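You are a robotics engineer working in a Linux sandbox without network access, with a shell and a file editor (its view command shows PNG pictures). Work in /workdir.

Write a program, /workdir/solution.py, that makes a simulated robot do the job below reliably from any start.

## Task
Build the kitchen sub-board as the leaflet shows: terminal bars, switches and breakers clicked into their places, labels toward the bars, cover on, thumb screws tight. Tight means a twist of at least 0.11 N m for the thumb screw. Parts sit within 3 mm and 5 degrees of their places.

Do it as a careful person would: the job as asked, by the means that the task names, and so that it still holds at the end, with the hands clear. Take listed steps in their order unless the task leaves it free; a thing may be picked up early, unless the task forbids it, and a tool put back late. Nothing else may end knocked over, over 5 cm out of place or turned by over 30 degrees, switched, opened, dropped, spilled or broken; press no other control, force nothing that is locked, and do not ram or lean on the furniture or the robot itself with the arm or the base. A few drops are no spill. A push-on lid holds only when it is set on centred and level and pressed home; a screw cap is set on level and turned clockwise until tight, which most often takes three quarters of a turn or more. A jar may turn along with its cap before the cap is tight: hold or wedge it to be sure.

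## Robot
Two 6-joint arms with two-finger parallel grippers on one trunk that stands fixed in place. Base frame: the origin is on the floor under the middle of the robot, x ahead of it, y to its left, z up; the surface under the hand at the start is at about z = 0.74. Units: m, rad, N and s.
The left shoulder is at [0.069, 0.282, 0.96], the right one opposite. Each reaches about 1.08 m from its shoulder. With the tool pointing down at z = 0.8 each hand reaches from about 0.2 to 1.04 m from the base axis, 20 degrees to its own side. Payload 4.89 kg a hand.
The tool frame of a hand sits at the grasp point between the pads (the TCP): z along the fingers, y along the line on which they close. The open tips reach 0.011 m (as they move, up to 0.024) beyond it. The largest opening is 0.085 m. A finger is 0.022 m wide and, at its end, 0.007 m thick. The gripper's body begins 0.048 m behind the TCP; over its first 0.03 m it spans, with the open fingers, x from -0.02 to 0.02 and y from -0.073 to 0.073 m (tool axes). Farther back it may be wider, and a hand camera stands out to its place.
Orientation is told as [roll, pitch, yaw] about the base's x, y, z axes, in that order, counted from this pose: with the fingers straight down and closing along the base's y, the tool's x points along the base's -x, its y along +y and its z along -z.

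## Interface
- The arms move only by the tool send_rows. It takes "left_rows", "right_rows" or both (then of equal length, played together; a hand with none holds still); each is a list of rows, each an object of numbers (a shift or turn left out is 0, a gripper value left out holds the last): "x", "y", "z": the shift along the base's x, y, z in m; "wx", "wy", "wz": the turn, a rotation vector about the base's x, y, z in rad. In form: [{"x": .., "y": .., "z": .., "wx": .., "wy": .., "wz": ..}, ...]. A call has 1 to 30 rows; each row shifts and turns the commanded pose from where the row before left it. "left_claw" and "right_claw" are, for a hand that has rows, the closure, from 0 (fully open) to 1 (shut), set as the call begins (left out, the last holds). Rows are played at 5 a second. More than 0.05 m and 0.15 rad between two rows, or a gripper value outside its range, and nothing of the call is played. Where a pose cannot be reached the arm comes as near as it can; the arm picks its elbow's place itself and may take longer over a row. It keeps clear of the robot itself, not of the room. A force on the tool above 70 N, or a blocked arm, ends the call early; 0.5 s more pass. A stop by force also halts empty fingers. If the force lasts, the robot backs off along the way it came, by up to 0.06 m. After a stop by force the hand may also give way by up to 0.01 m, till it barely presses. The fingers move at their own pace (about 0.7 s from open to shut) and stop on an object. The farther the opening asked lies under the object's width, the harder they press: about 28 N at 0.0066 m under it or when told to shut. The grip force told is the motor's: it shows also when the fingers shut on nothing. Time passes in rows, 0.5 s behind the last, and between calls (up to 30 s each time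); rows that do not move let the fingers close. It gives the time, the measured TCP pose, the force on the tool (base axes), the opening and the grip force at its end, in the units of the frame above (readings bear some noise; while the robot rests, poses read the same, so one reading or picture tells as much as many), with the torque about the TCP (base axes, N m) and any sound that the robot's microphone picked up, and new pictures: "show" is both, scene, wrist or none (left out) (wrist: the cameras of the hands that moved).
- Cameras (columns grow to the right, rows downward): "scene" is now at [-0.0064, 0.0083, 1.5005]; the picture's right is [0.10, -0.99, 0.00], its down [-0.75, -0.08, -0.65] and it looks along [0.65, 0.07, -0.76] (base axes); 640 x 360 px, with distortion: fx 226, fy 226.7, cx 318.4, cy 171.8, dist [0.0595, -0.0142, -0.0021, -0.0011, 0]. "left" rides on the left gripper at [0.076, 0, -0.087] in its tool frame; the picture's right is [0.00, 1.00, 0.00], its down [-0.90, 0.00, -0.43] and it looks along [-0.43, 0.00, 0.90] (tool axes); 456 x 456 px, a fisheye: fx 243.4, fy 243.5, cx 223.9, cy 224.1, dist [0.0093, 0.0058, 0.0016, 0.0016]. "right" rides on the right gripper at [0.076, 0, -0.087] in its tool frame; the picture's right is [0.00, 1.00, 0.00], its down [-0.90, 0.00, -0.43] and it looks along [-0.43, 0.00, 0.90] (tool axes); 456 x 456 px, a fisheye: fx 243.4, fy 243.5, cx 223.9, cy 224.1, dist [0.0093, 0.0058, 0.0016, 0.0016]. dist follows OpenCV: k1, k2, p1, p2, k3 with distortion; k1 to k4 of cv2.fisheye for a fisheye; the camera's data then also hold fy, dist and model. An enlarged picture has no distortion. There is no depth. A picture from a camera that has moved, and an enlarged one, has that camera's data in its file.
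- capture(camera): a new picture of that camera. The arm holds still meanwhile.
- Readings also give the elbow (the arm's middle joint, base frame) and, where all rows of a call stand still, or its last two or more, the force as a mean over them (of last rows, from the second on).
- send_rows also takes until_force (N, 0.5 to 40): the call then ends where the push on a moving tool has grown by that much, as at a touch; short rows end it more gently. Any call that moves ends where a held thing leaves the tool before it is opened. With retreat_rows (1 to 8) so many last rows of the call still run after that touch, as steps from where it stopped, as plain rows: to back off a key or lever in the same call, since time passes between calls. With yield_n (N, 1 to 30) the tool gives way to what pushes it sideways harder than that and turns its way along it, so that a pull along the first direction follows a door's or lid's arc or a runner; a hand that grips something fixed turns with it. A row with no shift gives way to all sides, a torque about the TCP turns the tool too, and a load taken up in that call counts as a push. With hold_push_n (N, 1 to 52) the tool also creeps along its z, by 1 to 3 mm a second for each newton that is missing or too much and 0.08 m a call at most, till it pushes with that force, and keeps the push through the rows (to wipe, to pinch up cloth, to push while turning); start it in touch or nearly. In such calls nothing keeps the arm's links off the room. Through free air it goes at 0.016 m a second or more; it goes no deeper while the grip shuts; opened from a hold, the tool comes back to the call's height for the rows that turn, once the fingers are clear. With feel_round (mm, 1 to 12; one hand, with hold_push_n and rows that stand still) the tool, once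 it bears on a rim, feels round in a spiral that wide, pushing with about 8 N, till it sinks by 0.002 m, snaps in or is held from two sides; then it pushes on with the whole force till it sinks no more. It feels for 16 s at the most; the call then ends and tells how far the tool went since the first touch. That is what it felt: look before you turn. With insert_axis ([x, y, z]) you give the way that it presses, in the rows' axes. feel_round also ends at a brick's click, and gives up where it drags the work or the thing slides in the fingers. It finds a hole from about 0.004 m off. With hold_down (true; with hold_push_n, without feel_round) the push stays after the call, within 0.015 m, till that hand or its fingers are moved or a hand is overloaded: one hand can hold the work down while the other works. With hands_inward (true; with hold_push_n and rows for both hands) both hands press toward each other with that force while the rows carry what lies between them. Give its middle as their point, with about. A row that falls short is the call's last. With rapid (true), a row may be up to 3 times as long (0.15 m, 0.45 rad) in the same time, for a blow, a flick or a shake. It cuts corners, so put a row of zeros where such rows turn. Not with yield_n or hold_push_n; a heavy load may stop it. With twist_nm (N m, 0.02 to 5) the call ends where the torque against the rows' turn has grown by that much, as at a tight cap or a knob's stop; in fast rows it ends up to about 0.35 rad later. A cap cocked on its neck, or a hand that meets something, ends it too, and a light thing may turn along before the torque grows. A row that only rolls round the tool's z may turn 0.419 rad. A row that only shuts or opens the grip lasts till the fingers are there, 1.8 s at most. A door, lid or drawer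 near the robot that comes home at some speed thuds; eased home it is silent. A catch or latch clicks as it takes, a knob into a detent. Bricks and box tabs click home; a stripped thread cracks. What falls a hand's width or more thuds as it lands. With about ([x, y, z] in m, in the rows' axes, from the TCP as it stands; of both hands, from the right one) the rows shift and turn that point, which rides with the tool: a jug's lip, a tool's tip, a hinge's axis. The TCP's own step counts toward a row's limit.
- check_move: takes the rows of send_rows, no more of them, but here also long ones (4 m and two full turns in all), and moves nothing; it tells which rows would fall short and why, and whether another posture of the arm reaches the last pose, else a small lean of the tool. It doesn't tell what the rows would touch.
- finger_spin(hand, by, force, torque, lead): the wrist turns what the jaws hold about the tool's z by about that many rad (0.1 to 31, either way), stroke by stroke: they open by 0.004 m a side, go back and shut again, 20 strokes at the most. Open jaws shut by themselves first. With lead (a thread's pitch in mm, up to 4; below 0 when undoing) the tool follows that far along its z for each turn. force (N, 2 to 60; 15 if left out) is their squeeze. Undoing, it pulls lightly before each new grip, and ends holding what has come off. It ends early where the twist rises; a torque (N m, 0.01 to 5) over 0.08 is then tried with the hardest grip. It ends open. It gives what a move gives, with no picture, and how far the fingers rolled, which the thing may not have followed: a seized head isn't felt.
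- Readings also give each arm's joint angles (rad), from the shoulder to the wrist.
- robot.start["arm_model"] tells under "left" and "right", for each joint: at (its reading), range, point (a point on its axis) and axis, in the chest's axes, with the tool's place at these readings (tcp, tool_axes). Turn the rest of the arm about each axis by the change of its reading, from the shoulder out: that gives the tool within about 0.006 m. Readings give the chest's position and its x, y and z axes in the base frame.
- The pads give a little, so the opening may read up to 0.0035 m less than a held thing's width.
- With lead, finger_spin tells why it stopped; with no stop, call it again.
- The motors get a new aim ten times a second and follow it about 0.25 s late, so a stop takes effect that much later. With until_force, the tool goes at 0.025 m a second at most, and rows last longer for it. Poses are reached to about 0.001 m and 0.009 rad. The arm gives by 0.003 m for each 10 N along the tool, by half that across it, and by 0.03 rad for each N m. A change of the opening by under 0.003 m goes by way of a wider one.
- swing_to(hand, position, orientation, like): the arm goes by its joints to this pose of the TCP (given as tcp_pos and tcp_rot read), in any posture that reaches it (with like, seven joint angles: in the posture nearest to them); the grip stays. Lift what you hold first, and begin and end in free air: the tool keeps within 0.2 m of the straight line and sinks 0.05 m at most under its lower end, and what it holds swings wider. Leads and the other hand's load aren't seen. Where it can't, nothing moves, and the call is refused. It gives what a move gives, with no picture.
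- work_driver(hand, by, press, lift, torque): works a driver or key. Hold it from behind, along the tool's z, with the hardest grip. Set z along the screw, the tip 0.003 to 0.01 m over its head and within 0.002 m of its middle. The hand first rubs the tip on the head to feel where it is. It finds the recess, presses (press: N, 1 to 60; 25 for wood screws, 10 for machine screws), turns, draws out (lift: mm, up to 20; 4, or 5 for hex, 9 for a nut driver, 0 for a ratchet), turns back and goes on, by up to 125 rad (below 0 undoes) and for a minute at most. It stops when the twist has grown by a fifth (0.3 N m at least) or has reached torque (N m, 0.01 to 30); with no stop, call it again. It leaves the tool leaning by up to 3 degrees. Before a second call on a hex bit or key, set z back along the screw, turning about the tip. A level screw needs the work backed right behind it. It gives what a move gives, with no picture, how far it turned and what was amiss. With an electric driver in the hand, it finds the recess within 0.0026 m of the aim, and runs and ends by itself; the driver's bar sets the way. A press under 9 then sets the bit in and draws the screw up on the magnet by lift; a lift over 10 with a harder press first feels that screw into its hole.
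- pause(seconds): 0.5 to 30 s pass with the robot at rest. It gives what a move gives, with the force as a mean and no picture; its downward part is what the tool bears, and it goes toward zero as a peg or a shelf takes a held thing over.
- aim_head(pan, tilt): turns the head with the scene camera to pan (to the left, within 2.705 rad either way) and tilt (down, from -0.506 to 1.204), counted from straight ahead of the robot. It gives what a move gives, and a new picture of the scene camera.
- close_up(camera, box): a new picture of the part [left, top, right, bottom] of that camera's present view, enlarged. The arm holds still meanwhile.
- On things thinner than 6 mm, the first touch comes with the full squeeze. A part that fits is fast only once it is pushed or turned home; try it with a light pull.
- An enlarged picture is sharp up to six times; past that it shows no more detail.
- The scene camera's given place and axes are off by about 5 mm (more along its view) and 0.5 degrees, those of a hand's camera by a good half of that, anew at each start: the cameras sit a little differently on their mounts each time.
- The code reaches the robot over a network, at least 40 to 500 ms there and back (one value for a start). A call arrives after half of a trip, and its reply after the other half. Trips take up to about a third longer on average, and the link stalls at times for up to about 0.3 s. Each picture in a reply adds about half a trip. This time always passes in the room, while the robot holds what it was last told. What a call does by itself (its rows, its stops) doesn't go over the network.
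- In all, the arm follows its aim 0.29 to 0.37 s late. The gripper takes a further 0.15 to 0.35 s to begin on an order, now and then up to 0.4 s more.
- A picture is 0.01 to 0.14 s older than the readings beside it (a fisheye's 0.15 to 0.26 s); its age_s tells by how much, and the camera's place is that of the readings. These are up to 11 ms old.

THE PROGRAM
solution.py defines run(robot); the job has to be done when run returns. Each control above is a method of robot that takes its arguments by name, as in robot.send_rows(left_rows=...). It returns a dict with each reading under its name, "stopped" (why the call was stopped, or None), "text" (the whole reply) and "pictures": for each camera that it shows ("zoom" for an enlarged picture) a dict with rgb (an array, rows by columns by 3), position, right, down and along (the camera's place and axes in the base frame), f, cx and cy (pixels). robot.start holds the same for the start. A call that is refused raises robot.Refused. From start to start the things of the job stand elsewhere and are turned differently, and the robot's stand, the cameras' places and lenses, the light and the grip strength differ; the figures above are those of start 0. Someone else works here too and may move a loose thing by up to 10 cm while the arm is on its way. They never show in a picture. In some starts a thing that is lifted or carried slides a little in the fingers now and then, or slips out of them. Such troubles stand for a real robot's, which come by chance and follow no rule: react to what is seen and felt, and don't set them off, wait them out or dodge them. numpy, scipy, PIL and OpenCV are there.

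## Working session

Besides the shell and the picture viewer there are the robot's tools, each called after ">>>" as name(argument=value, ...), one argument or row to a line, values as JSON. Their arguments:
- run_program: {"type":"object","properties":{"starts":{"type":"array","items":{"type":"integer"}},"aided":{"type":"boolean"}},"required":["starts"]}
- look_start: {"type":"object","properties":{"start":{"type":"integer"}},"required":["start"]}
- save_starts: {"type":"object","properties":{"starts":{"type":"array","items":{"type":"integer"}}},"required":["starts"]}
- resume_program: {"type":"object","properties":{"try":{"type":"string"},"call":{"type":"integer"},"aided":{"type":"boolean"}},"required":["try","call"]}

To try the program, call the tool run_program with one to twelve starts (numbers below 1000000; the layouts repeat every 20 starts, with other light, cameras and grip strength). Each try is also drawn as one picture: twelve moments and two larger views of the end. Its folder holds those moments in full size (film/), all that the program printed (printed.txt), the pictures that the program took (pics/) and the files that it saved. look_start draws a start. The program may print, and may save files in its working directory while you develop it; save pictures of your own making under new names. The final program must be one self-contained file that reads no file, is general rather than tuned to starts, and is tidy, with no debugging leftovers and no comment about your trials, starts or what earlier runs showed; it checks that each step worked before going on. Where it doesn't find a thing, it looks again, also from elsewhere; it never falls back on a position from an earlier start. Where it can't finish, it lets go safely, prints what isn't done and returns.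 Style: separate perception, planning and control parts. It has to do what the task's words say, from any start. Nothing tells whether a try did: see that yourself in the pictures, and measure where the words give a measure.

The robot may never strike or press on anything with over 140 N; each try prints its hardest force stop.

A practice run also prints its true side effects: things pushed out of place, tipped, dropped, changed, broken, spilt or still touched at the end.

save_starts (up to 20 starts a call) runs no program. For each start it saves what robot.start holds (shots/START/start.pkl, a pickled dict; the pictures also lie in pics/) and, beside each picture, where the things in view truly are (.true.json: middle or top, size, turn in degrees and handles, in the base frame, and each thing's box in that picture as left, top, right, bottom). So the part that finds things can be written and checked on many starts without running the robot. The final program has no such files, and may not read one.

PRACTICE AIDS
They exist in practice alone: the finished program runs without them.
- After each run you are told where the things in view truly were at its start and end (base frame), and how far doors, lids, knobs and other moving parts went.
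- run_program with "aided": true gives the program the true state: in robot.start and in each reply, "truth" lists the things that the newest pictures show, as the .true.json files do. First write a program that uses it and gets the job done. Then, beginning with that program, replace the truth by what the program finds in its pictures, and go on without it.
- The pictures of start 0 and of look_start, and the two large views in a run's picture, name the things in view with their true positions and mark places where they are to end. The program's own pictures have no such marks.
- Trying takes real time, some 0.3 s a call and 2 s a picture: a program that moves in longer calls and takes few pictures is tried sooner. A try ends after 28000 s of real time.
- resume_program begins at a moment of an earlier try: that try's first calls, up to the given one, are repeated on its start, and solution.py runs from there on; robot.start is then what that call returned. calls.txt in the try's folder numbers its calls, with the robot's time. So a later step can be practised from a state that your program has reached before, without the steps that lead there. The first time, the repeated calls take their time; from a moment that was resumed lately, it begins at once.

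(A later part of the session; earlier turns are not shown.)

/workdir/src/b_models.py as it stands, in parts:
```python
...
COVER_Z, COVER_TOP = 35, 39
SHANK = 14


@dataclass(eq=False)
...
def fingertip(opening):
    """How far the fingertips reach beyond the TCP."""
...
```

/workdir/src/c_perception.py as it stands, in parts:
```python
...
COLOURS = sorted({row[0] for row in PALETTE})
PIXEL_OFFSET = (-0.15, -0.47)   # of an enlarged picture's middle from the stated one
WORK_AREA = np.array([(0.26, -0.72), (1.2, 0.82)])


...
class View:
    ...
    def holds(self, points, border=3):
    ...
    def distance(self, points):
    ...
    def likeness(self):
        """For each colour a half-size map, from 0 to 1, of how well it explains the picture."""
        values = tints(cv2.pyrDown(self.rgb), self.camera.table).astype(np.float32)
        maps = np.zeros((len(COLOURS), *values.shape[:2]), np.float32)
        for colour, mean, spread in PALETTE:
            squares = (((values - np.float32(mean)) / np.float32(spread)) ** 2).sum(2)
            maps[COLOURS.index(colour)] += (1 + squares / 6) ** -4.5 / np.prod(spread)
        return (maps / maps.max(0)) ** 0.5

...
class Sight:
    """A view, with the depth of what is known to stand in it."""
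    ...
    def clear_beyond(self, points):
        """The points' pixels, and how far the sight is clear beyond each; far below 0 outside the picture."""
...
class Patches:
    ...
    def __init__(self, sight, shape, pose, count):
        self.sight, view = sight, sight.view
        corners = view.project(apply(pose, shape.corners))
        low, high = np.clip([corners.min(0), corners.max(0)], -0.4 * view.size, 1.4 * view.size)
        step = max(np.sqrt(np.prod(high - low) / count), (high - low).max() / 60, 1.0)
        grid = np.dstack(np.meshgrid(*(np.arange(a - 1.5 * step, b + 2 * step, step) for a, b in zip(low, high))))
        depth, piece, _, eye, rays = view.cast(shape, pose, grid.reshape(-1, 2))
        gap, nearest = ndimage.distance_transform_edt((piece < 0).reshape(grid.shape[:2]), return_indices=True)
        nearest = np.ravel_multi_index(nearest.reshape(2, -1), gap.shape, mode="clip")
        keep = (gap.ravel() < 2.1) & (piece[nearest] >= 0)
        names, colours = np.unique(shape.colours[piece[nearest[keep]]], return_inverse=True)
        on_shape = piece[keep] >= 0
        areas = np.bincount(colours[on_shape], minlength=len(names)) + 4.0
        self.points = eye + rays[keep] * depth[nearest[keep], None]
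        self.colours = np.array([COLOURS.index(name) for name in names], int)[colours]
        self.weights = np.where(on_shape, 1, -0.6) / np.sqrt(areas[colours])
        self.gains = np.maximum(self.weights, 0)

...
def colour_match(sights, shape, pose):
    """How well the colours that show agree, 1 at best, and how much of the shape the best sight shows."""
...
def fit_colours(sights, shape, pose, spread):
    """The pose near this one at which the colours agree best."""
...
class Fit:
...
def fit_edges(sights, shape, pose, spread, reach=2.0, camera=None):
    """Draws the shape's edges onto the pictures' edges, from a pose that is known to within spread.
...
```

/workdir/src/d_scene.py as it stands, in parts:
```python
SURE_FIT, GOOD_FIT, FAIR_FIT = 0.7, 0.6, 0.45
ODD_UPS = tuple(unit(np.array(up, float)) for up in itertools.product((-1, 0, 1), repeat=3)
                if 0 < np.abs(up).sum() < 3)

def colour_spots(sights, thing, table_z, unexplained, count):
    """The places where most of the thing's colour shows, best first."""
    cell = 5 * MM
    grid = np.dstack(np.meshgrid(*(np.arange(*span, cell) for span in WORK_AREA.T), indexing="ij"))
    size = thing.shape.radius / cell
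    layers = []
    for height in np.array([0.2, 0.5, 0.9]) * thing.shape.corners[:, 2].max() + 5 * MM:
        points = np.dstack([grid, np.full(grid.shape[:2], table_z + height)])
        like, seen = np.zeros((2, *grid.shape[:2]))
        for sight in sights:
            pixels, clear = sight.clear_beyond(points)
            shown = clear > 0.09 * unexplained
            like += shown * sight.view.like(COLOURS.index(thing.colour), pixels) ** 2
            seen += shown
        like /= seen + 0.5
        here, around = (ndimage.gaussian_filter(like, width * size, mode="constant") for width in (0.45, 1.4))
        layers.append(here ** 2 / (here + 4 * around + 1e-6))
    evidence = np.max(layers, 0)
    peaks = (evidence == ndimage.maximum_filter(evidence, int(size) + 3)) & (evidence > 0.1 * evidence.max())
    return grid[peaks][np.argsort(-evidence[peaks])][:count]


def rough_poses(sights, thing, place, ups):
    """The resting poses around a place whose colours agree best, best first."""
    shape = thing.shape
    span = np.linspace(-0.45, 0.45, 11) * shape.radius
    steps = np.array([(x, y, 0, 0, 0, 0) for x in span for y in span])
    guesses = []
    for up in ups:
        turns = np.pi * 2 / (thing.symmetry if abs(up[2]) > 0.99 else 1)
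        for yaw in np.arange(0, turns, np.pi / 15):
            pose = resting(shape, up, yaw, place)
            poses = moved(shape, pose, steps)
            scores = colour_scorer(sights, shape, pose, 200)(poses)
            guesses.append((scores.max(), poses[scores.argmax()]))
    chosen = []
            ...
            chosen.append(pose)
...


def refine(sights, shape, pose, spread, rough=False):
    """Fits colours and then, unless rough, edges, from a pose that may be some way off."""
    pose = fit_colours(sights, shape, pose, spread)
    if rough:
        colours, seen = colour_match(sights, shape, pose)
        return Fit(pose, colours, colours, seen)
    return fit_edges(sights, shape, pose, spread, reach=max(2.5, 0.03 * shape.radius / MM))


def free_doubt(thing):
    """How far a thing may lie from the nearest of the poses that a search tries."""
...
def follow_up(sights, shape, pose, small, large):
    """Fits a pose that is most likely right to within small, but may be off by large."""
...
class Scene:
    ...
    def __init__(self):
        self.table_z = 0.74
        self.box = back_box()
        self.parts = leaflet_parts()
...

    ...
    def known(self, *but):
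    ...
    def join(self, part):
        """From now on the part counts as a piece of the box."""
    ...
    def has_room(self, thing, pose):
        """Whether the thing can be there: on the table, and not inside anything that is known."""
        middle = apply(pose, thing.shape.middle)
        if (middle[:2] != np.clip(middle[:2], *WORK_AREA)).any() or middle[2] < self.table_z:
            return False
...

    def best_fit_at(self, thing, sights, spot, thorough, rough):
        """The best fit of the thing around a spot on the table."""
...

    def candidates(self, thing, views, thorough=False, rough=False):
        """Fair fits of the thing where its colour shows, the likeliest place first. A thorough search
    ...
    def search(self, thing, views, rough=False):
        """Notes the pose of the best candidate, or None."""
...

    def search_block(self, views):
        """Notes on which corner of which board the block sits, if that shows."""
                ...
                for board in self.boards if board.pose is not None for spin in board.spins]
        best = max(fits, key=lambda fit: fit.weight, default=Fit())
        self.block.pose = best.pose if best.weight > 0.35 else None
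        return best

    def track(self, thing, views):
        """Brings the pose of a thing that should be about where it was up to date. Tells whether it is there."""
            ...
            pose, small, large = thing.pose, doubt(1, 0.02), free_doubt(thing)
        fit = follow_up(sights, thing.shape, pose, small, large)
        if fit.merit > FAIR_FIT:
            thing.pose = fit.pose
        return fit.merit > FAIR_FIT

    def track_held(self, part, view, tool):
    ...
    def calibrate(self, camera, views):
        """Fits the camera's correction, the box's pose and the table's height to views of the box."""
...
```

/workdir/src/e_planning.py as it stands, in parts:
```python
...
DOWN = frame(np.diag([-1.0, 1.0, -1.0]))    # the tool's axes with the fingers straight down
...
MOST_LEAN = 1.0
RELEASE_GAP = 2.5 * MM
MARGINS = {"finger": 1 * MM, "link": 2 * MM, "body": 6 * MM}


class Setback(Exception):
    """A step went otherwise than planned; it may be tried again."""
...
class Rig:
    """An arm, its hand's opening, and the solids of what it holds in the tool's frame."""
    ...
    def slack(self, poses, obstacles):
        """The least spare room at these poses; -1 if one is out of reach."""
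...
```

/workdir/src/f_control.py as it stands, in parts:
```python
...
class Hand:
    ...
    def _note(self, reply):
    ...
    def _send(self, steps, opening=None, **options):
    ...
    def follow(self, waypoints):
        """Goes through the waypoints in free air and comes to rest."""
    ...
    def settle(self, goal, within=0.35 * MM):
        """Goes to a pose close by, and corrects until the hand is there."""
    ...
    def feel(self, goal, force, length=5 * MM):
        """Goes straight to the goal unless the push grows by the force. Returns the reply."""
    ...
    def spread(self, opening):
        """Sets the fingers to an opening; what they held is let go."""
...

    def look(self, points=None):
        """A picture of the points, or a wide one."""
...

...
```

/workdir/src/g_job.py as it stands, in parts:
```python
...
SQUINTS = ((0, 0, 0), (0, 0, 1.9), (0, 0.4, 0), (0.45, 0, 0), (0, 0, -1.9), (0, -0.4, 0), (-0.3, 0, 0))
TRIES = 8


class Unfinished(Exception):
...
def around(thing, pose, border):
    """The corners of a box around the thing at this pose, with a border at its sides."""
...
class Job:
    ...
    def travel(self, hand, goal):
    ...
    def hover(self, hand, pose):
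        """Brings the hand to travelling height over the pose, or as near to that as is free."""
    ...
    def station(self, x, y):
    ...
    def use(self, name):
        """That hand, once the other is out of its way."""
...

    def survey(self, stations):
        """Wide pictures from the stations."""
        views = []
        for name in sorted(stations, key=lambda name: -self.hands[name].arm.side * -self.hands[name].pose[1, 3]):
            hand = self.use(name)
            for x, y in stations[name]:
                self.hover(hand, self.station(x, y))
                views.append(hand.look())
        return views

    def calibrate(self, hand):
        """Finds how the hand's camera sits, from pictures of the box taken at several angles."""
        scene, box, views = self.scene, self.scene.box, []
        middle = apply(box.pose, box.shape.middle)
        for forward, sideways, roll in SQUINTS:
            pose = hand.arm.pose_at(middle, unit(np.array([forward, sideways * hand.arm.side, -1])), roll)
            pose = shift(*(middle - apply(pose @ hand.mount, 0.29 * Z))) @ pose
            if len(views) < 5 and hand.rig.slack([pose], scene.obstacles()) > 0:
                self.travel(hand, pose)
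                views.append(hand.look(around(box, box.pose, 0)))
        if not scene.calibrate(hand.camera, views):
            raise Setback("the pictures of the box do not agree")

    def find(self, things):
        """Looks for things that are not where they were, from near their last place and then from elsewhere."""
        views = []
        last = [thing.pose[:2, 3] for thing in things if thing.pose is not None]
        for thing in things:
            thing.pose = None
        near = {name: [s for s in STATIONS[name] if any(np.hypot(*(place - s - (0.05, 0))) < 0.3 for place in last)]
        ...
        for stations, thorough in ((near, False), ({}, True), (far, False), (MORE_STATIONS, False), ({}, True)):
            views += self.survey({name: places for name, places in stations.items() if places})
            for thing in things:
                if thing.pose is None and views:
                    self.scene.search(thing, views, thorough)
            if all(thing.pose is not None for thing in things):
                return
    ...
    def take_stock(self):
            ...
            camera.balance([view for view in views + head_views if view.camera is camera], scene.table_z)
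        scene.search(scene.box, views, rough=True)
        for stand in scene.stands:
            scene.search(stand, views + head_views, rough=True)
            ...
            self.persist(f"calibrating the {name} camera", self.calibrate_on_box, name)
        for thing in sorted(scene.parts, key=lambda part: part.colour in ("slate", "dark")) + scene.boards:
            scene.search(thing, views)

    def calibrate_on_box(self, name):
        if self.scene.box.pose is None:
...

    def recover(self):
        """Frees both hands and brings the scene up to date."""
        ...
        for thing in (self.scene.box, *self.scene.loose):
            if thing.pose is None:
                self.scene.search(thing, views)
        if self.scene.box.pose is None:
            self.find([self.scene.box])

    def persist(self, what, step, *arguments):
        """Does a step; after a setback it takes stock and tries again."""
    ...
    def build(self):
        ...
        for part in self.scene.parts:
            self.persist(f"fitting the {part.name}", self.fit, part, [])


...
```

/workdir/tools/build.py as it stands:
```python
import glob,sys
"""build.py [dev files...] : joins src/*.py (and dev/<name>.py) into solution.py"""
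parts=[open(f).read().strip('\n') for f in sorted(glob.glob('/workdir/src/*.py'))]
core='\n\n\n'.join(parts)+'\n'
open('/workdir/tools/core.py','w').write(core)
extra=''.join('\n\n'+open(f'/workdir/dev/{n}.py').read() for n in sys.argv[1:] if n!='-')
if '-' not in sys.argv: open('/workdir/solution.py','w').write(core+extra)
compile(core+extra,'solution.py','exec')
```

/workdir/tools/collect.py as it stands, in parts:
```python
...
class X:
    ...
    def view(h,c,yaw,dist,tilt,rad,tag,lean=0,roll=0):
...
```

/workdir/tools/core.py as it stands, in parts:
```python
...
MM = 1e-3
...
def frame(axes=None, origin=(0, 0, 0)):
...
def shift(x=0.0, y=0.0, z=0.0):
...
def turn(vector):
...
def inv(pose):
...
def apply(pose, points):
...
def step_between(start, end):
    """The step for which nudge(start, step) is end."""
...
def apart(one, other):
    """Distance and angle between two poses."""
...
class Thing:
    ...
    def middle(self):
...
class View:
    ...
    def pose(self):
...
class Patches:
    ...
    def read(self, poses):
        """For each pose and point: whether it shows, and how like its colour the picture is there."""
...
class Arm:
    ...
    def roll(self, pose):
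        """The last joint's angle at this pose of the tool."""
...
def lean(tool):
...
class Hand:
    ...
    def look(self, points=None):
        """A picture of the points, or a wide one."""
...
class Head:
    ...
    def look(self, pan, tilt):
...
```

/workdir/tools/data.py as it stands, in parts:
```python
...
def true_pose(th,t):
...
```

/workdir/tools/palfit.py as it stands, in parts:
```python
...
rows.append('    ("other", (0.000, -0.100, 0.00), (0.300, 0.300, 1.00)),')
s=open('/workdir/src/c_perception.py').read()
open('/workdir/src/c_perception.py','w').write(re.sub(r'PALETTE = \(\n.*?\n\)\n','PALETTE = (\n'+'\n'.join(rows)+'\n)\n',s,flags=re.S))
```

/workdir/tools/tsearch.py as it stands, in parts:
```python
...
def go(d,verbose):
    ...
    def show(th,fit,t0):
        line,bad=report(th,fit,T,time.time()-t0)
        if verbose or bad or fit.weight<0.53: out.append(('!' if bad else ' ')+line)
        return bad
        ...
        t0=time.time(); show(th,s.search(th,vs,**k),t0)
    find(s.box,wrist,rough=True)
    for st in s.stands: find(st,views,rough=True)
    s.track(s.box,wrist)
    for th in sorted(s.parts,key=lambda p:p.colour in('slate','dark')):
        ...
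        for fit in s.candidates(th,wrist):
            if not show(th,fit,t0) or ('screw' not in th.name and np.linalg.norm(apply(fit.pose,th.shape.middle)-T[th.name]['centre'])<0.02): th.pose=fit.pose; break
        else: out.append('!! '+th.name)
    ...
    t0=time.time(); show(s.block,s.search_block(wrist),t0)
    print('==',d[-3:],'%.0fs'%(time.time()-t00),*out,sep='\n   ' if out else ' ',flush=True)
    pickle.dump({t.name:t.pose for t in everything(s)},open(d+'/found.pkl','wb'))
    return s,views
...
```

```bash
cd /workdir && python - <<'EOF'
p='src/g_job.py'; s=open(p).read()
a=s.index('    def survey(self, stations):'); b=s.index('    def calibrate(self, hand):')
s=s[:a]+'''    def survey(self, stations):
        """Wide pictures from the stations."""
        views = []
        for name, places in stations.items():
            for x, y in places:
                hand = self.use(name)
                self.hover(hand, self.station(x, y))
                views.append(hand.look())
        return views

    def inspect(self, thing):
        """An enlarged picture of a thing from above."""
        x, y, _ = thing.middle
        hand = self.use("left" if y > self.scene.box.pose[1, 3] else "right")
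        self.hover(hand, self.station(max(x - 0.03, 0.36), y))
        return hand.look(around(thing, thing.pose, 0.02))

    def locate(self, thing, views, thorough=False):
        """Notes the thing's pose, or None. What is not plain from the views is inspected."""
        if not isinstance(thing, Part):
            self.scene.search(thing, views)
            return
        for fit in self.scene.candidates(thing, views, thorough):
            thing.pose = fit.pose
            if fit.weight > SURE_FIT or self.scene.track(thing, [self.inspect(thing)], GOOD_FIT):
                return
        thing.pose = None

'''+s[b:]
s=s.replace('''            views += self.survey({name: places for name, places in stations.items() if places})
            for thing in things:
                if thing.pose is None and views:
                    self.scene.search(thing, views, thorough)
''','''            views += self.survey(stations)
            for thing in things:
                if thing.pose is None and views:
                    self.locate(thing, views, thorough)
''')
s=s.replace('''        for thing in sorted(scene.parts, key=lambda part: part.colour in ("slate", "dark")) + scene.boards:
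            scene.search(thing, views)
''','''        for thing in sorted(scene.parts, key=lambda part: part.colour in ("slate", "dark")) + scene.boards:
            self.locate(thing, views)
        scene.search_block(views)
''')
s=s.replace('''            if thing.pose is None:
                self.scene.search(thing, views)
        if self.scene.box.pose is None:
            self.find([self.scene.box])
''','''            if thing.pose is None:
                self.locate(thing, views)
            if self.scene.box.pose is None:
                self.find([self.scene.box])
''')
s=s.replace("        middle = apply(box.pose, box.shape.middle)\n","        middle = box.middle\n")
open(p,'w').write(s)
p='src/d_scene.py'; s=open(p).read()
s=s.replace('''    def track(self, thing, views):''','''    def track(self, thing, views, least=FAIR_FIT):''')
s=s.replace('''        fit = follow_up(sights, thing.shape, pose, small, large)
        if fit.merit > FAIR_FIT:
            thing.pose = fit.pose
        return fit.merit > FAIR_FIT
''','''        fit = follow_up(sights, thing.shape, pose, small, large)
        if fit.merit > least:
            thing.pose = fit.pose
        return fit.merit > least
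''')
open(p,'w').write(s)
EOF
cat > dev/log.py <<'EOF'
import pickle, time, traceback, os
LOG = dict(views=[], truth={}, t=0.0, n=0, job=None, cpu=time.process_time())
def say(*a):
    with open('log.txt', 'a') as f:
        print('%3d %5.0f' % (LOG['n'], LOG['t']), *a, file=f)
def r1(v, k=1e3, n=1): return '[' + ' '.join('%.*f' % (n, x * k) for x in np.ravel(v)) + ']'
TRUE = {'back box': 'sub-board back box', 'cover': 'sub-board cover', 'main switch': 'red main switch', 'trip switch': 'grey trip switch', 'hob breaker': 'purple hob breaker', 'oven breaker': 'orange oven breaker', 'socket breaker': 'teal socket breaker', 'light breaker': 'yellow light breaker', 'first thumb screw': 'thumb screw', 'second thumb screw': 'thumb screw'}
def versus(name, shape, pose):
    if pose is None: return 'None'
    m = apply(pose, shape.middle); yaw = np.degrees(np.arctan2(pose[1, 0], pose[0, 0])); tilt = np.degrees(np.arccos(np.clip(pose[2, 2], -1, 1)))
    s = '%s y%.1f t%.1f' % (r1(m), yaw, tilt)
    ts = LOG['truth'].get(TRUE.get(name, name))
    if ts:
        t = min(ts, key=lambda t: np.linalg.norm(m - t['centre']))
        s += ' | true d%s y%.0f t%.0f' % (r1(m - t['centre']), t['yaw'], t['tilt'])
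    return s
class Spy:
    def __init__(self, robot):
        self._r = robot; self.start = robot.start; self.Refused = robot.Refused; self._truth(robot.start)
    def _truth(self, o):
        t = o.get('truth') or []; t = t if isinstance(t, list) else t.get('things', [])
        if t:
            LOG['truth'] = {}
            for k in t:
                if 'size' in k: LOG['truth'].setdefault(k['name'], []).append(k)
    def __getattr__(self, name):
        f = getattr(self._r, name)
        def call(**k):
            o = f(**k); LOG['n'] += 1; LOG['t'] = o.get('t', LOG['t']); self._truth(o)
            if name in ('send_rows', 'finger_spin'):
                h = k.get('hand') or ('left' if 'left_rows' in k else 'right')
                opts = {a: (round(b, 2) if isinstance(b, float) else b) for a, b in k.items() if not a.endswith('rows') and a != 'hand'}
                if opts or o.get('stopped') or o.get('heard') or LOG.get('all'):
                    say('   ', h[0], len(k.get(h + '_rows', [])), opts, r1(o[h + '_tcp_pos']), 'F', r1(o[h + '_force'], 1, 0), 'Tz %.2f' % o[h + '_wrist_torque'][2], 'w%.1f' % (o[h + '_opening'] * 1e3), 'g%.0f' % o[h + '_gripper_force'], str(o.get('stopped') or '')[:70], o.get('heard') or '')
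            return o
        return call
def wrap(owner, name, after=None, before=None):
    get = (lambda: owner[name]) if isinstance(owner, dict) else (lambda: getattr(owner, name))
    f = get()
    def g(*a, **k):
        if before: before(*a, **k)
        t0 = time.process_time()
        try: r = f(*a, **k)
        except Setback as e:
            if not getattr(e, 'said', 0): say('!!', name, e); e.said = 1
            raise
        if after: after(r, time.process_time() - t0, *a, **k)
        return r
    if isinstance(owner, dict): owner[name] = g
    else: setattr(owner, name, g)
def name_of(shape):
    s = LOG['job'].scene
    return next((t.name for t in [s.box, *s.parts, *s.stands, *s.boards, s.block] if t.shape is shape), '?')
def fit_text(f, shape): return 'e%.2f c%.2f s%.1f %s' % (f.edges, f.colours, f.seen, versus(name_of(shape), shape, f.pose))
def keep_view(v, dt, who, *a):
    job = LOG['job']; s = job.scene; v.number = len(LOG['views'])
    hand = getattr(who, 'name', 'scene')
    LOG['views'].append(dict(n=LOG['n'], hand=hand, png=cv2.imencode('.png', v.rgb.astype(np.uint8))[1], stated=v.stated, f=v.f, centre=v.centre, tool=getattr(who, 'pose', None), opening=getattr(who, 'opening', None),
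        load=getattr(getattr(who, 'load', None), 'name', None), before={t.name: t.pose for t in s.known()}, fitted=[p.name for p in s.fitted], truth=LOG['truth'], fits=[]))
def said_fit(f, dt, sights, shape, *a):
    ns = [s.view.number for s in sights]
    for n in ns: LOG['views'][n]['fits'].append((name_of(shape), f.pose, f.edges, f.colours))
    say('  see', name_of(shape)[:9], 'v%s' % (ns[0] if len(ns) == 1 else len(ns) * '*'), fit_text(f, shape))
def said_plan(p, dt, scene, part, *a):
    t = part.pose @ p.tool
    say('  plan', p.arm.name, 'seat' if p.to_seat else 'DOWN at ' + r1(p.target[:3, 3], n=0), 'w%.0f/%.0f' % (p.width * 1e3, p.opening * 1e3), 'tcp', r1(p.tool[:3, 3], n=0), 'z', r1(p.tool[:3, 2], 1, 2), 'lean %.2f/%.2f' % (lean(t), lean(p.target @ p.tool)), 'roll %.1f/%.1f' % (p.arm.roll(t), p.arm.roll(p.target @ p.tool)), '%.0fs' % dt)
G = globals()
wrap(Hand, 'look', keep_view); wrap(Head, 'look', keep_view)
wrap(G, 'follow_up', said_fit); wrap(G, 'plan_transfer', said_plan); wrap(G, 'route')
wrap(Scene, 'best_fit_at', lambda f, dt, s, th, *a: say('  spot', th.name[:9], fit_text(f, th.shape), '%.0fs' % dt))
wrap(Scene, 'search_block', lambda f, dt, s, *a: say('  block', fit_text(f, s.block.shape)))
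wrap(Scene, 'calibrate', lambda ok, dt, s, cam, vs: say('  cal', ok, len(vs), r1(step_between(frame(), cam.correction)), versus('back box', s.box.shape, s.box.pose)))
wrap(Scene, 'track_held', lambda ok, dt, s, part, v, tool: say('  held', ok, r1(step_between(part._before, part.pose)[:3] @ tool[:3, :3]), r1(step_between(part._before, part.pose)[3:] @ tool[:3, :3], n=0)), lambda s, part, v, tool: setattr(part, '_before', part.pose))
wrap(Scene, 'confirm', lambda ok, dt, s, part, v: say('  confirm', ok, r1(step_between(part.seat, inv(s.box.pose) @ part.pose))))
wrap(Job, 'push_home', lambda ok, dt, j, hand, goal, *a: say('  push', ok, r1(step_between(goal, hand.pose))))
for n in ('pick', 'insert', 'set_down', 'recover', 'find', 'check_load', 'tighten'):
    if hasattr(Job, n): wrap(Job, n, before=(lambda n: lambda *a, **k: say(' ', n.upper()))(n) if n in ('set_down', 'recover', 'find', 'tighten') else None)
def save_state(job, tag):
    s = job.scene
    state = dict(poses={t.name: t.pose for t in [s.box, *s.parts, *s.stands, *s.boards, s.block]}, fitted=[p.name for p in s.fitted], table_z=s.table_z, cams={n: (h.camera.correction, h.camera.table) for n, h in job.hands.items()}, head=job.head.camera.table, mounts={n: h.mount for n, h in job.hands.items()})
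    LOG.setdefault('states', {})[LOG['n']] = (tag, state)
wrap(Job, 'persist', before=lambda j, what, *a: (say('==', what), save_state(j, what)))
_init = Job.__init__
def _job_init(self, robot):
    LOG['job'] = self; _init(self, robot)
    if 'RESUME' in G:
        st = pickle.loads(bytes.fromhex(RESUME)); s = self.scene; s.table_z = st['table_z']
        for t in [s.box, *s.parts, *s.stands, *s.boards, s.block]: t.pose = None if st['poses'][t.name] is None else np.array(st['poses'][t.name])
        for p in s.parts:
            if p.name in st['fitted']: s.join(p)
        for n, h in self.hands.items(): h.camera.correction, h.camera.table = map(np.array, st['cams'][n])
        self.take_stock = lambda: None
Job.__init__ = _job_init
_run = run
def run(robot):
    try: _run(Spy(robot))
    except Exception:
        say(traceback.format_exc()); print(traceback.format_exc()[-700:])
    finally:
        save_state(LOG['job'], 'end'); say('cpu %.0f' % (time.process_time() - LOG['cpu']))
        pickle.dump({k: v for k, v in LOG.items() if k != 'job'}, open('log.pkl', 'wb'))
EOF
cat tools/s1.txt tools/s2.txt
```

```text
(no output)
```

```bash
cd /workdir; ps aux | grep tsearch | head -3; sleep 240; cat tools/s1.txt tools/s2.txt
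```

```text
agent     2833  0.0  0.0   4320  2640 ?        S    17:56   0:00 grep tsearch
==
   100
   115s
   !other stand  e0.61 c0.61 s0.9 18s d [-357 1057   -2] yaw +179 tilt 0/0
==
   101
   88s
   !! second thumb screw
   !second board e0.55 c0.89 s0.5  7s d [ 9  0 -2] yaw -0 tilt 0/0
   !block        e0.16 c0.74 s1.0  1s d [ 9  1 -3] yaw -0 tilt 0/0
==
   102
   77s
   !other stand  e0.65 c0.65 s1.0 15s d [-112   15    0] yaw +10 tilt 0/0
   !blue termina e0.50 c0.52 s1.0  1s d [ -334 -1081     1] yaw -9 tilt 84/0
   !second board e0.00 c0.00 s0.0  6s
   !block        e0.03 c0.37 s0.6  0s d [-193 -742   -1] yaw +180 tilt 0/0
==
   110
   122s
   !leaflet stan e0.76 c0.76 s1.0  9s d [-25  -6  -1] yaw +5 tilt 0/0
   !other stand  e0.70 c0.70 s1.0  4s d [-409 1093   -1] yaw +180 tilt 0/0
   !blue termina e0.52 c0.64 s1.0  7s d [140 858   1] yaw +35 tilt 93/0
   !cover        e0.46 c0.58 s0.8  7s d [ 471 -749    1] yaw +120 tilt 4/4
   !second thumb e0.58 c0.44 s1.0  2s d [-1  7  7] yaw -14 tilt 94/0
   !! second thumb screw
   !second board e0.41 c0.75 s0.8  7s d [78  0 -1] yaw +0 tilt 0/0
   !block        e0.39 c0.12 s1.0  1s d [77  0 -1] yaw +0 tilt 0/0
==
   111
   79s
   !other stand  e0.70 c0.70 s1.0  2s d [-306 1088   -2] yaw -177 tilt 0/0
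   !blue termina e0.36 c0.60 s1.0  2s d [-81 594  -1] yaw +59 tilt 92/0
   !blue termina e0.59 c0.60 s1.0  4s d [ 57 562   3] yaw +19 tilt 85/0
   !cover        e0.35 c0.65 s0.6  5s d [444 358  -5] yaw -87 tilt 3/0
==
   112
   101s
   !other stand  e0.60 c0.60 s0.9 13s d [-501  971   -1] yaw +37 tilt 0/0
   !blue termina e0.37 c0.59 s1.0  2s d [-127 -767    0] yaw +83 tilt 101/0
   !! cover
   !second board e0.43 c0.52 s0.9  6s d [25 25 -1] yaw -90 tilt 0/0
   !block        e0.04 c0.37 s0.6  1s d [-188 -746    0] yaw -176 tilt 0/0
```

```bash
cd /workdir && pkill -f tsearch.py; python - <<'EOF'
p='src/c_perception.py'; s=open(p).read()
s=s.replace('''        grid = np.dstack(np.meshgrid(*(np.arange(a - 1.5 * step, b + 2 * step, step) for a, b in zip(low, high))))
''','''        rim = max(0.11 * np.sqrt(np.prod(high - low)), 2.1 * step)
        grid = np.dstack(np.meshgrid(*(np.arange(a - rim, b + rim, step) for a, b in zip(low, high))))
''').replace("keep = (gap.ravel() < 2.1) &","keep = (gap.ravel() < rim / step) &")
s=s.replace('''        return (maps / maps.max(0)) ** 0.5''','''        maps[COLOURS.index("table")] *= 3
        return (maps / maps.max(0)) ** 0.5''')
s=s.replace("WORK_AREA = np.array([(0.26, -0.72), (1.2, 0.82)])\n","")
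open(p,'w').write(s)

p='src/d_scene.py'; s=open(p).read()
a=s.index('def colour_spots('); b=s.index('def rough_poses(')
s=s[:a]+'''def table_grid(area):
    return np.dstack(np.meshgrid(*(np.arange(*span, CELL) for span in area.T), indexing="ij"))


def top_view(sights, colour, grid, z, clearance=0.0):
    """How much of the colour shows over each point of the grid, where the sight is clear beyond it."""
    like, seen = np.zeros((2, *grid.shape[:2]))
    for sight in sights:
        pixels, clear = sight.clear_beyond(np.dstack([grid, np.full(grid.shape[:2], z)]))
        like += (clear > clearance) * sight.view.like(COLOURS.index(colour), pixels) ** 2
        seen += clear > clearance
    return like / (seen + 0.5)


def colour_spots(sights, thing, grid, table_z, unexplained):
    """The few places where a patch of the thing's colour and size shows, best first."""
    size = thing.shape.radius / CELL
    evidence = 0
    for height in np.array([0.2, 0.5, 0.9]) * thing.shape.corners[:, 2].max() + 5 * MM:
        like = top_view(sights, thing.colour, grid, table_z + height, 0.09 * unexplained)
        here, about = (ndimage.gaussian_filter(like, width * size, mode="constant") for width in (0.45, 1.4))
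        evidence = np.maximum(evidence, here ** 2 / (here + 4 * about + 1e-6))
    peaks = (evidence == ndimage.maximum_filter(evidence, int(size) + 3)) & (evidence > 0.08 * evidence.max())
    return grid[peaks][np.argsort(-evidence[peaks])][:5]


'''+s[b:]
s=s.replace("SURE_FIT, GOOD_FIT, FAIR_FIT = 0.7, 0.6, 0.45\n","SURE_FIT, GOOD_FIT, FAIR_FIT, POOR_FIT = 0.68, 0.56, 0.45, 0.3\nWORK_AREA, CELL = np.array([(0.26, -0.72), (1.2, 0.85)]), 5 * MM\n")
s=s.replace("        self.table_z = 0.74\n","        self.table_z, self.area = 0.74, WORK_AREA.copy()\n")
s=s.replace("np.clip(middle[:2], *WORK_AREA)","np.clip(middle[:2], *self.area)")
a=s.index('    def best_fit_at('); b=s.index('    def search_block(')
s=s[:a]+'''    def measure_table(self, views):
        """Narrows the work area sideways to where the wooden table is."""
        grid, sights = table_grid(WORK_AREA), [Sight(view, []) for view in views]
        wood = np.maximum(*(top_view(sights, colour, grid, self.table_z) for colour in ("table", "board")))
        strips = ndimage.label(wood[grid[:, 0, 0] > 0.45].mean(0) > 0.08)[0]
        widest = np.bincount(strips, strips > 0).argmax()
        self.area[:, 1] = grid[0, strips == widest, 1][[0, -1]]

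    def best_fit_at(self, thing, sights, spot, thorough=False, rough=False):
        """The best fit of the thing around a spot on the table. A thorough one also tries odd attitudes
        and places on top of other things; a rough one goes by colours alone."""
        above = np.r_[spot, self.table_z + thing.shape.middle[2]]
        near = [sight for sight in sights if sight.view.holds(above, -0.5 * thing.shape.radius / MM)]
        near.sort(key=lambda sight: sight.view.distance(above) / sight.view.f)
        odd, best = thorough and isinstance(thing, Part), Fit()
        for height in (0.005, 0.03) if odd else (0.005 * isinstance(thing, Part),):
            place = np.r_[spot, self.table_z + height]
            for pose in rough_poses(near[:4], thing, place, ODD_UPS if odd else thing.ups) if near else ():
                fit = refine(near, thing.shape, pose, free_doubt(thing) * (2 if odd else 1), rough)
                if fit.weight > best.weight and self.has_room(thing, fit.pose):
                    best = fit
        return best

    def candidates(self, thing, views, thorough=False, rough=False):
        """Fits of the thing at the places where its colour shows, best first."""
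        sights, fits = self.sights(views, thing), []
        for spot in colour_spots(sights, thing, table_grid(self.area), self.table_z, not thorough):
            fits.append(self.best_fit_at(thing, sights, spot, thorough, rough))
            if fits[-1].weight > SURE_FIT:
                break
        return sorted((fit for fit in fits if fit.weight > POOR_FIT), key=lambda fit: -fit.weight)

    def search(self, thing, views, rough=False):
        """Notes the pose of the best candidate, or None."""
        best = (self.candidates(thing, views, rough=rough) or [Fit()])[0]
        thing.pose = best.pose
        return best

'''+s[b:]
s=s.replace("best.weight > 0.35 else","best.edges > POOR_FIT else").replace("best = max(fits, key=lambda fit: fit.weight, default=Fit())","best = max(fits, key=lambda fit: fit.edges, default=Fit())")
s=s.replace('''    pose = fit_colours(sights, shape, pose, spread)
    if rough:
        colours, seen = colour_match(sights, shape, pose)
        return Fit(pose, colours, colours, seen)
    return fit_edges(sights, shape, pose, spread, reach=max(2.5, 0.03 * shape.radius / MM))''','''    pose = fit_colours(sights, shape, pose, spread)
    fit = fit_edges(sights, shape, pose, spread, reach=max(2.5, 0.06 * shape.radius / MM))
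    return Fit(fit.pose, fit.colours, fit.colours, fit.seen) if rough else fit''')
s=s.replace('"""Fits colours and then, unless rough, edges, from a pose that may be some way off."""','"""Fits colours and then edges, from a pose that may be some way off. A rough fit is judged by its colours."""')
open(p,'w').write(s)
p='tools/tsearch.py'; s=open(p).read()
s=s.replace("    find(s.box,wrist,rough=True)\n    for st in s.stands: find(st,views,rough=True)\n","    s.measure_table(wrist); cs={h:c.correction for h,c in cams.items()}\n    for c in cams.values(): c.correction=frame()\n    find(s.box,wrist,rough=True)\n    for st in s.stands: find(st,views,rough=True)\n    for h in cs: cams[h].correction=cs[h]\n    s.box.pose=true_pose(s.box,T['back box'])\n")
s=s.replace("print('==',d[-3:],'%.0fs'%(time.time()-t00),*out,sep='\\n   ' if out else ' ',flush=True)","print('== %s %.0fs y%.2f..%.2f'%(d[-3:],time.time()-t00,*s.area[:,1]),*out,sep='\\n  ',flush=True)")
s=s.replace("fit.weight<0.53","fit.weight<0.45").replace("('screw' not in th.name and np.linalg.norm(apply(fit.pose,th.shape.middle)-T[th.name]['centre'])<0.02)","min(np.linalg.norm(apply(fit.pose,th.shape.middle)-T[n]['centre']) for n in T if n[-9:]==th.name[-9:] and ('screw' in n or n==th.name))<0.02")
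open(p,'w').write(s)
EOF
python tools/build.py - && cd tools && export OMP_NUM_THREADS=1 OPENBLAS_NUM_THREADS=1 && (nohup python tsearch.py q $(seq 100 109) > s1.txt 2>&1 &  nohup python tsearch.py q $(seq 110 119) > s2.txt 2>&1 & ) ; sleep 420; cat s1.txt s2.txt
```

```text
== 100 134s y-0.72..0.65
  !other stand  e0.54 c0.54 s1.0 29s d [ 0 22  3] yaw +18 tilt 0/0
== 101 183s y-0.72..0.65
== 110 126s y-0.72..0.55
  !second thumb e0.60 c0.43 s1.0 12s d [-2  7  8] yaw -13 tilt 97/0
== 111 119s y-0.72..0.55
```

```bash
cd /workdir && python - <<'EOF'
p='src/g_job.py'; s=open(p).read()
a=s.index('    def inspect(self, thing):'); b=s.index('    def calibrate(self, hand):')
s=s[:a]+'''    def inspect(self, thing):
        """An enlarged picture of a thing from above."""
        x, y, _ = thing.middle
        hand = self.use("left" if y > self.scene.box.pose[1, 3] else "right")
        self.hover(hand, self.station(max(x - 0.1, 0.36), y))
        return hand.look(around(thing, thing.pose, 0.03))

    def locate(self, thing, views, thorough=False):
        """Notes the thing's pose, or None. A part that is not plain from the views is inspected."""
        scene = self.scene
        if not isinstance(thing, Part):
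            scene.search(thing, views)
            return
        for fit in scene.candidates(thing, views, thorough):
            thing.pose = fit.pose
            if fit.weight > SURE_FIT:
                return
            close = self.inspect(thing)
            fit = scene.best_fit_at(thing, scene.sights([close], thing), thing.middle[:2], thorough)
            if fit.weight > GOOD_FIT:
                thing.pose = fit.pose
                scene.track(thing, [close, *views], GOOD_FIT)
                return
        thing.pose = None

'''+s[b:]
s=s.replace("        scene.search(scene.box, views, rough=True)\n","        scene.measure_table(views)\n        scene.search(scene.box, views, rough=True)\n")
s=s.replace('''    def recover(self):''','''    def tighten(self, screw):
        """Runs a thumb screw down, stroke by stroke, until it takes the twist that makes it tight."""
        scene, box = self.scene, self.scene.box
        arm, tool = plan_turning(scene, screw, [hand.arm for hand in self.hands.values()])
        hand = self.use(arm.name)
        hand.spread(SCREW_HEAD + 2 * RELEASE_GAP)
        for height in (0.09, 0.025):
            self.travel(hand, shift(z=height) @ box.pose @ tool)
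            if not scene.track(box, [hand.look(around(screw, box.pose @ screw.seat, 0.07))]):
                raise Setback("the box has moved")
        grip = box.pose @ tool
        hand.settle(shift(z=0.02) @ grip)
        hand.feel(grip, 4)
        if apart(hand.pose, grip)[0] > 2.5 * MM:
            raise Setback("a finger met something on the way down")
        for _ in range(MOST_STROKES):
            if hand.stroke(grip, STROKE, SCREW_HEAD, TIGHT):
                break
        else:
            raise Setback("it does not get tight")
        hand.roll_to(grip, SCREW_HEAD + 2 * RELEASE_GAP)
        hand.follow([shift(z=0.03) @ hand.pose])

    def recover(self):''')
s=s.replace('''            self.persist(f"fitting the {part.name}", self.fit, part, [])
''','''            if part not in self.scene.fitted:
                self.persist(f"fitting the {part.name}", self.fit, part, [])
        for screw in self.scene.parts[-2:]:
            self.persist(f"tightening the {screw.name}", self.tighten, screw)
''')
s=s.replace("TRIES = 8\n","TRIES = 8\nTIGHT, MOST_STROKES = 0.16, 60\n")
open(p,'w').write(s)

p='src/e_planning.py'; s=open(p).read()
s=s.replace("RELEASE_GAP = 2.5 * MM\n","RELEASE_GAP = 2.5 * MM\nSTROKE = 1.5                                # as far as the fingers can roll beside a switch\n")
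s+='''

def plan_turning(scene, screw, arms):
    """The arm that turns a thumb screw, and its tool's pose in the box's frame in the middle of a stroke."""
    options, obstacles = [], scene.obstacles(scene.box)
    for arm, yaw in itertools.product(arms, (0, np.pi)):
        tool = screw.seat @ shift(z=(SHANK + 2) * MM + fingertip(SCREW_HEAD)) @ turn(Z * yaw) @ DOWN
        pose = scene.box.pose @ tool
        if Rig(arm, 0.03).slack([pose @ turn(Z * STROKE * share) for share in (-0.5, 0, 0.5)], obstacles) > 0:
            options.append((abs(arm.roll(pose)) - 10 * arm.side * pose[1, 3], arm, tool))
    if not options:
        raise Setback("neither hand can turn it")
    return min(options, key=lambda option: option[0])[1:]
'''
open(p,'w').write(s)
p='src/b_models.py'; s=open(p).read()
s=s.replace("SHANK = 14\n","SHANK = 14\nSCREW_HEAD = 18.6 * MM\n"); open(p,'w').write(s)
p='src/f_control.py'; s=open(p).read()
s=s.replace('''    def look(self, points=None):''','''    def roll_to(self, goal, opening, **options):
        """Sets the fingers, then rolls the hand about its own axis to the goal."""
        angle = step_between(self.pose, goal)[3:] @ goal[:3, 2]
        count = int(abs(angle) / 0.4) + 1
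        rolls = [np.r_[0, 0, 0, goal[:3, 2] * angle / count]] * count
        steps = [np.zeros(6), step_between(self.pose, goal @ turn(-Z * angle)), *rolls]
        return self._send(steps, opening, **options)

    def stroke(self, middle, angle, width, twist):
        """Turns a knob clockwise by one stroke. Tells whether it took the twist."""
        self.roll_to(middle @ turn(-Z * angle / 2), width + 2 * RELEASE_GAP)
        reply = self.roll_to(middle @ turn(Z * angle / 2), 0.0, twist_nm=twist)
        return bool(reply["stopped"])

    def look(self, points=None):''')
open(p,'w').write(s)
EOF
python tools/build.py log; cat tools/s1.txt tools/s2.txt
```

```text
== 100 134s y-0.72..0.65
  !other stand  e0.54 c0.54 s1.0 29s d [ 0 22  3] yaw +18 tilt 0/0
== 101 183s y-0.72..0.65
== 110 126s y-0.72..0.55
  !second thumb e0.60 c0.43 s1.0 12s d [-2  7  8] yaw -13 tilt 97/0
== 111 119s y-0.72..0.55
== 112 202s y-0.72..0.75
  !other stand  e0.53 c0.53 s1.0 36s d [-2 21  0] yaw -164 tilt 0/0
  !second thumb e0.52 c0.49 s1.0 11s d [9 3 4] yaw -9 tilt 97/0
```

>>> run_program(
  starts=[131],
  aided=true,
)

```text
start 131: the program ran to its end; ended at 6 s after 3 calls; force stops 0; side effects: none; picture: runs/011_start131/film.png
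truly, at the start (base frame, m): sub-board back box middle [0.58, -0.03, 0.775], turned -90.0 degrees; sub-board cover middle [0.567, 0.275, 0.776], turned -90.0 degrees; red main switch middle [0.722, -0.421, 0.787], turned -109.0 degrees; grey trip switch middle [0.553, -0.22, 0.787], turned 104.0 degrees; purple hob breaker middle [0.555, -0.335, 0.787], turned -90.0 degrees; orange oven breaker middle [0.695, -0.273, 0.787], turned -90.0 degrees; teal socket breaker middle [0.555, -0.397, 0.787], turned -90.0 degrees; yellow light breaker middle [0.695, -0.335, 0.787], turned -90.0 degrees; blue terminal bar middle [0.917, 0.213, 0.752], turned -63.0 degrees; green terminal bar middle [0.846, 0.226, 0.752], turned -148.0 degrees; thumb screw middle [0.718, 0.419, 0.754], turned -127.0 degrees; thumb screw middle [0.662, 0.124, 0.754], turned 1.0 degrees; sub-board parts board middle [0.625, -0.335, 0.744], turned -90.0 degrees; sub-board parts board middle [0.625, 0.275, 0.753], turned -90.0 degrees; brown spares box left lid wing middle [0.739, -0.709, 0.741], turned to 0.0 degrees (shut 90.0, open 0.0); brown spares box tuck flap middle [0.86, -0.618, 0.741], turned to -0.0 degrees (shut 90.0, open 0.0)
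truly, at the end (base frame, m): sub-board back box middle [0.58, -0.03, 0.775], turned -90.0 degrees; sub-board cover middle [0.567, 0.275, 0.776], turned -90.0 degrees; red main switch middle [0.722, -0.421, 0.787], turned -109.0 degrees; grey trip switch middle [0.553, -0.22, 0.787], turned 104.0 degrees; purple hob breaker middle [0.555, -0.335, 0.787], turned -90.0 degrees; orange oven breaker middle [0.695, -0.273, 0.787], turned -90.0 degrees; teal socket breaker middle [0.555, -0.397, 0.787], turned -90.0 degrees; yellow light breaker middle [0.695, -0.335, 0.787], turned -90.0 degrees; blue terminal bar middle [0.917, 0.213, 0.752], turned -63.0 degrees; green terminal bar middle [0.846, 0.226, 0.752], turned -148.0 degrees; thumb screw middle [0.718, 0.419, 0.754], turned -127.0 degrees; thumb screw middle [0.662, 0.124, 0.754], turned 1.0 degrees; sub-board parts board middle [0.625, 0.275, 0.753], turned -90.0 degrees; blue hinge carton middle [0.53, -0.88, 0.749], turned 86.0 degrees
truly, parts that move: brown spares box left lid wing turns from 90 (shut) to 0 (open) degrees: 0 at the start, 0 to 0 on the way, 0 at the end; brown spares box tuck flap turns from 90 (shut) to 0 (open) degrees: -0 at the start, -0 to -0 on the way, -0 at the end
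"solution.py", line 1786, in build
    self.take_stock()
    ~~~~~~~~~~~~~~~^^
  File "solution.py", line 1571, in take_stock
    views = self.survey(STATIONS)
  File "solution.py", line 1509, in survey
    views.append(hand.look())
                 ~~~~~~~~~^^
  File "solution.py", line 1841, in g
    try: r = f(*a, **k)
             ~^^^^^^^^^
  File "solution.py", line 1428, in look
    reply = self._note(self.robot.close_up(camera=self.name, box=[int(side) for side in box]))
  File "solution.py", line 1336, in _note
    axes = Rotation.from_euler("xyz", reply[f"{self.name}_tcp_rot"]).as_matrix()
                                      ~~~~~^^^^^^^^^^^^^^^^^^^^^^^^
KeyError: 'left_tcp_rot'
```

```bash
cd /workdir && python - <<'EOF'
p='src/f_control.py'; s=open(p).read()
s=s.replace("reply = self._note(self.robot.close_up(camera=self.name, box=[int(side) for side in box]))","reply = self.robot.close_up(camera=self.name, box=[int(side) for side in box])")
open(p,'w').write(s)
p='dev/log.py'; s=open(p).read()
s=s.replace("    hand = getattr(who, 'name', 'scene')\n","    hand = getattr(who, 'name', 'scene')\n    if hand != 'scene':\n        d = step_between(who.pose, v.stated @ inv(who.mount))\n        if np.linalg.norm(d[:3]) > 0.0006: say('  drift', r1(d))\n")
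s=s.replace("print(traceback.format_exc()[-700:])","print('crash')")
open(p,'w').write(s)
EOF
python tools/build.py log
```

```text
(no output)
```

>>> run_program(
  starts=[131],
  aided=true,
)

```text
start 131: the program ran to its end; ended at 1872 s after 657 calls; force stops 0; side effects: sb oven is still touched; picture: runs/012_start131/film.png
truly, at the start (base frame, m): sub-board back box middle [0.58, -0.03, 0.775], turned -90.0 degrees; sub-board cover middle [0.567, 0.275, 0.776], turned -90.0 degrees; red main switch middle [0.722, -0.421, 0.787], turned -109.0 degrees; grey trip switch middle [0.553, -0.22, 0.787], turned 104.0 degrees; purple hob breaker middle [0.555, -0.335, 0.787], turned -90.0 degrees; orange oven breaker middle [0.695, -0.273, 0.787], turned -90.0 degrees; teal socket breaker middle [0.555, -0.397, 0.787], turned -90.0 degrees; yellow light breaker middle [0.695, -0.335, 0.787], turned -90.0 degrees; blue terminal bar middle [0.917, 0.213, 0.752], turned -63.0 degrees; green terminal bar middle [0.846, 0.226, 0.752], turned -148.0 degrees; thumb screw middle [0.718, 0.419, 0.754], turned -127.0 degrees; thumb screw middle [0.662, 0.124, 0.754], turned 1.0 degrees; sub-board parts board middle [0.625, -0.335, 0.744], turned -90.0 degrees; sub-board parts board middle [0.625, 0.275, 0.753], turned -90.0 degrees; brown spares box left lid wing middle [0.739, -0.709, 0.741], turned to 0.0 degrees (shut 90.0, open 0.0); brown spares box tuck flap middle [0.86, -0.618, 0.741], turned to -0.0 degrees (shut 90.0, open 0.0)
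truly, at the end (base frame, m): sub-board back box middle [0.58, -0.03, 0.775], turned -90.0 degrees; sub-board cover middle [0.567, 0.275, 0.776], turned -90.0 degrees; red main switch middle [0.566, 0.024, 0.802], turned -91.0 degrees; grey trip switch middle [0.566, -0.012, 0.802], turned -90.0 degrees; purple hob breaker middle [0.565, -0.039, 0.803], turned -90.0 degrees; orange oven breaker middle [0.566, -0.058, 0.904], turned -90.0 degrees; teal socket breaker middle [0.555, -0.397, 0.787], turned -90.0 degrees; yellow light breaker middle [0.695, -0.335, 0.787], turned -90.0 degrees; blue terminal bar middle [0.635, 0.012, 0.777], turned -90.0 degrees; green terminal bar middle [0.635, -0.072, 0.777], turned -90.0 degrees; thumb screw middle [0.718, 0.419, 0.754], turned -127.0 degrees; thumb screw middle [0.662, 0.124, 0.754], turned 1.0 degrees; sub-board parts board middle [0.625, -0.335, 0.744], turned -90.0 degrees; sub-board leaflet middle [0.91, -0.055, 0.873], turned -95.0 degrees; sub-board parts board middle [0.625, 0.275, 0.753], turned -90.0 degrees
truly, parts that move: brown spares box left lid wing turns from 90 (shut) to 0 (open) degrees: 0 at the start, 0 to 0 on the way, 0 at the end; brown spares box tuck flap turns from 90 (shut) to 0 (open) degrees: -0 at the start, -0 to -0 on the way, -0 at the end; brown spares box lid turns from 90 (shut) to 0 (open) degrees: -0 at the start, -0 to -0 on the way, -0 at the end; brown spares box left back ear turns from 90 (shut) to 0 (open) degrees: 0 at the start, 0 to 0 on the way, 0 at the end
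fitting the blue terminal bar: it slipped out of the fingers
fitting the blue terminal bar: there is no way to grasp it
fitting the main switch: a finger met something on the way down
fitting the oven breaker: it slipped out of the fingers
fitting the oven breaker: held as it is, the hand has no room at the seat
fitting the oven breaker: a finger met something on the way down
fitting the oven breaker: held as it is, the hand has no room at the seat
fitting the oven breaker: held as it is, the hand has no room at the seat
fitting the oven breaker: a finger met something on the way down
fitting the oven breaker: held as it is, the hand has no room at the seat
fitting the oven breaker: held as it is, the hand has no room at the seat
crash
```

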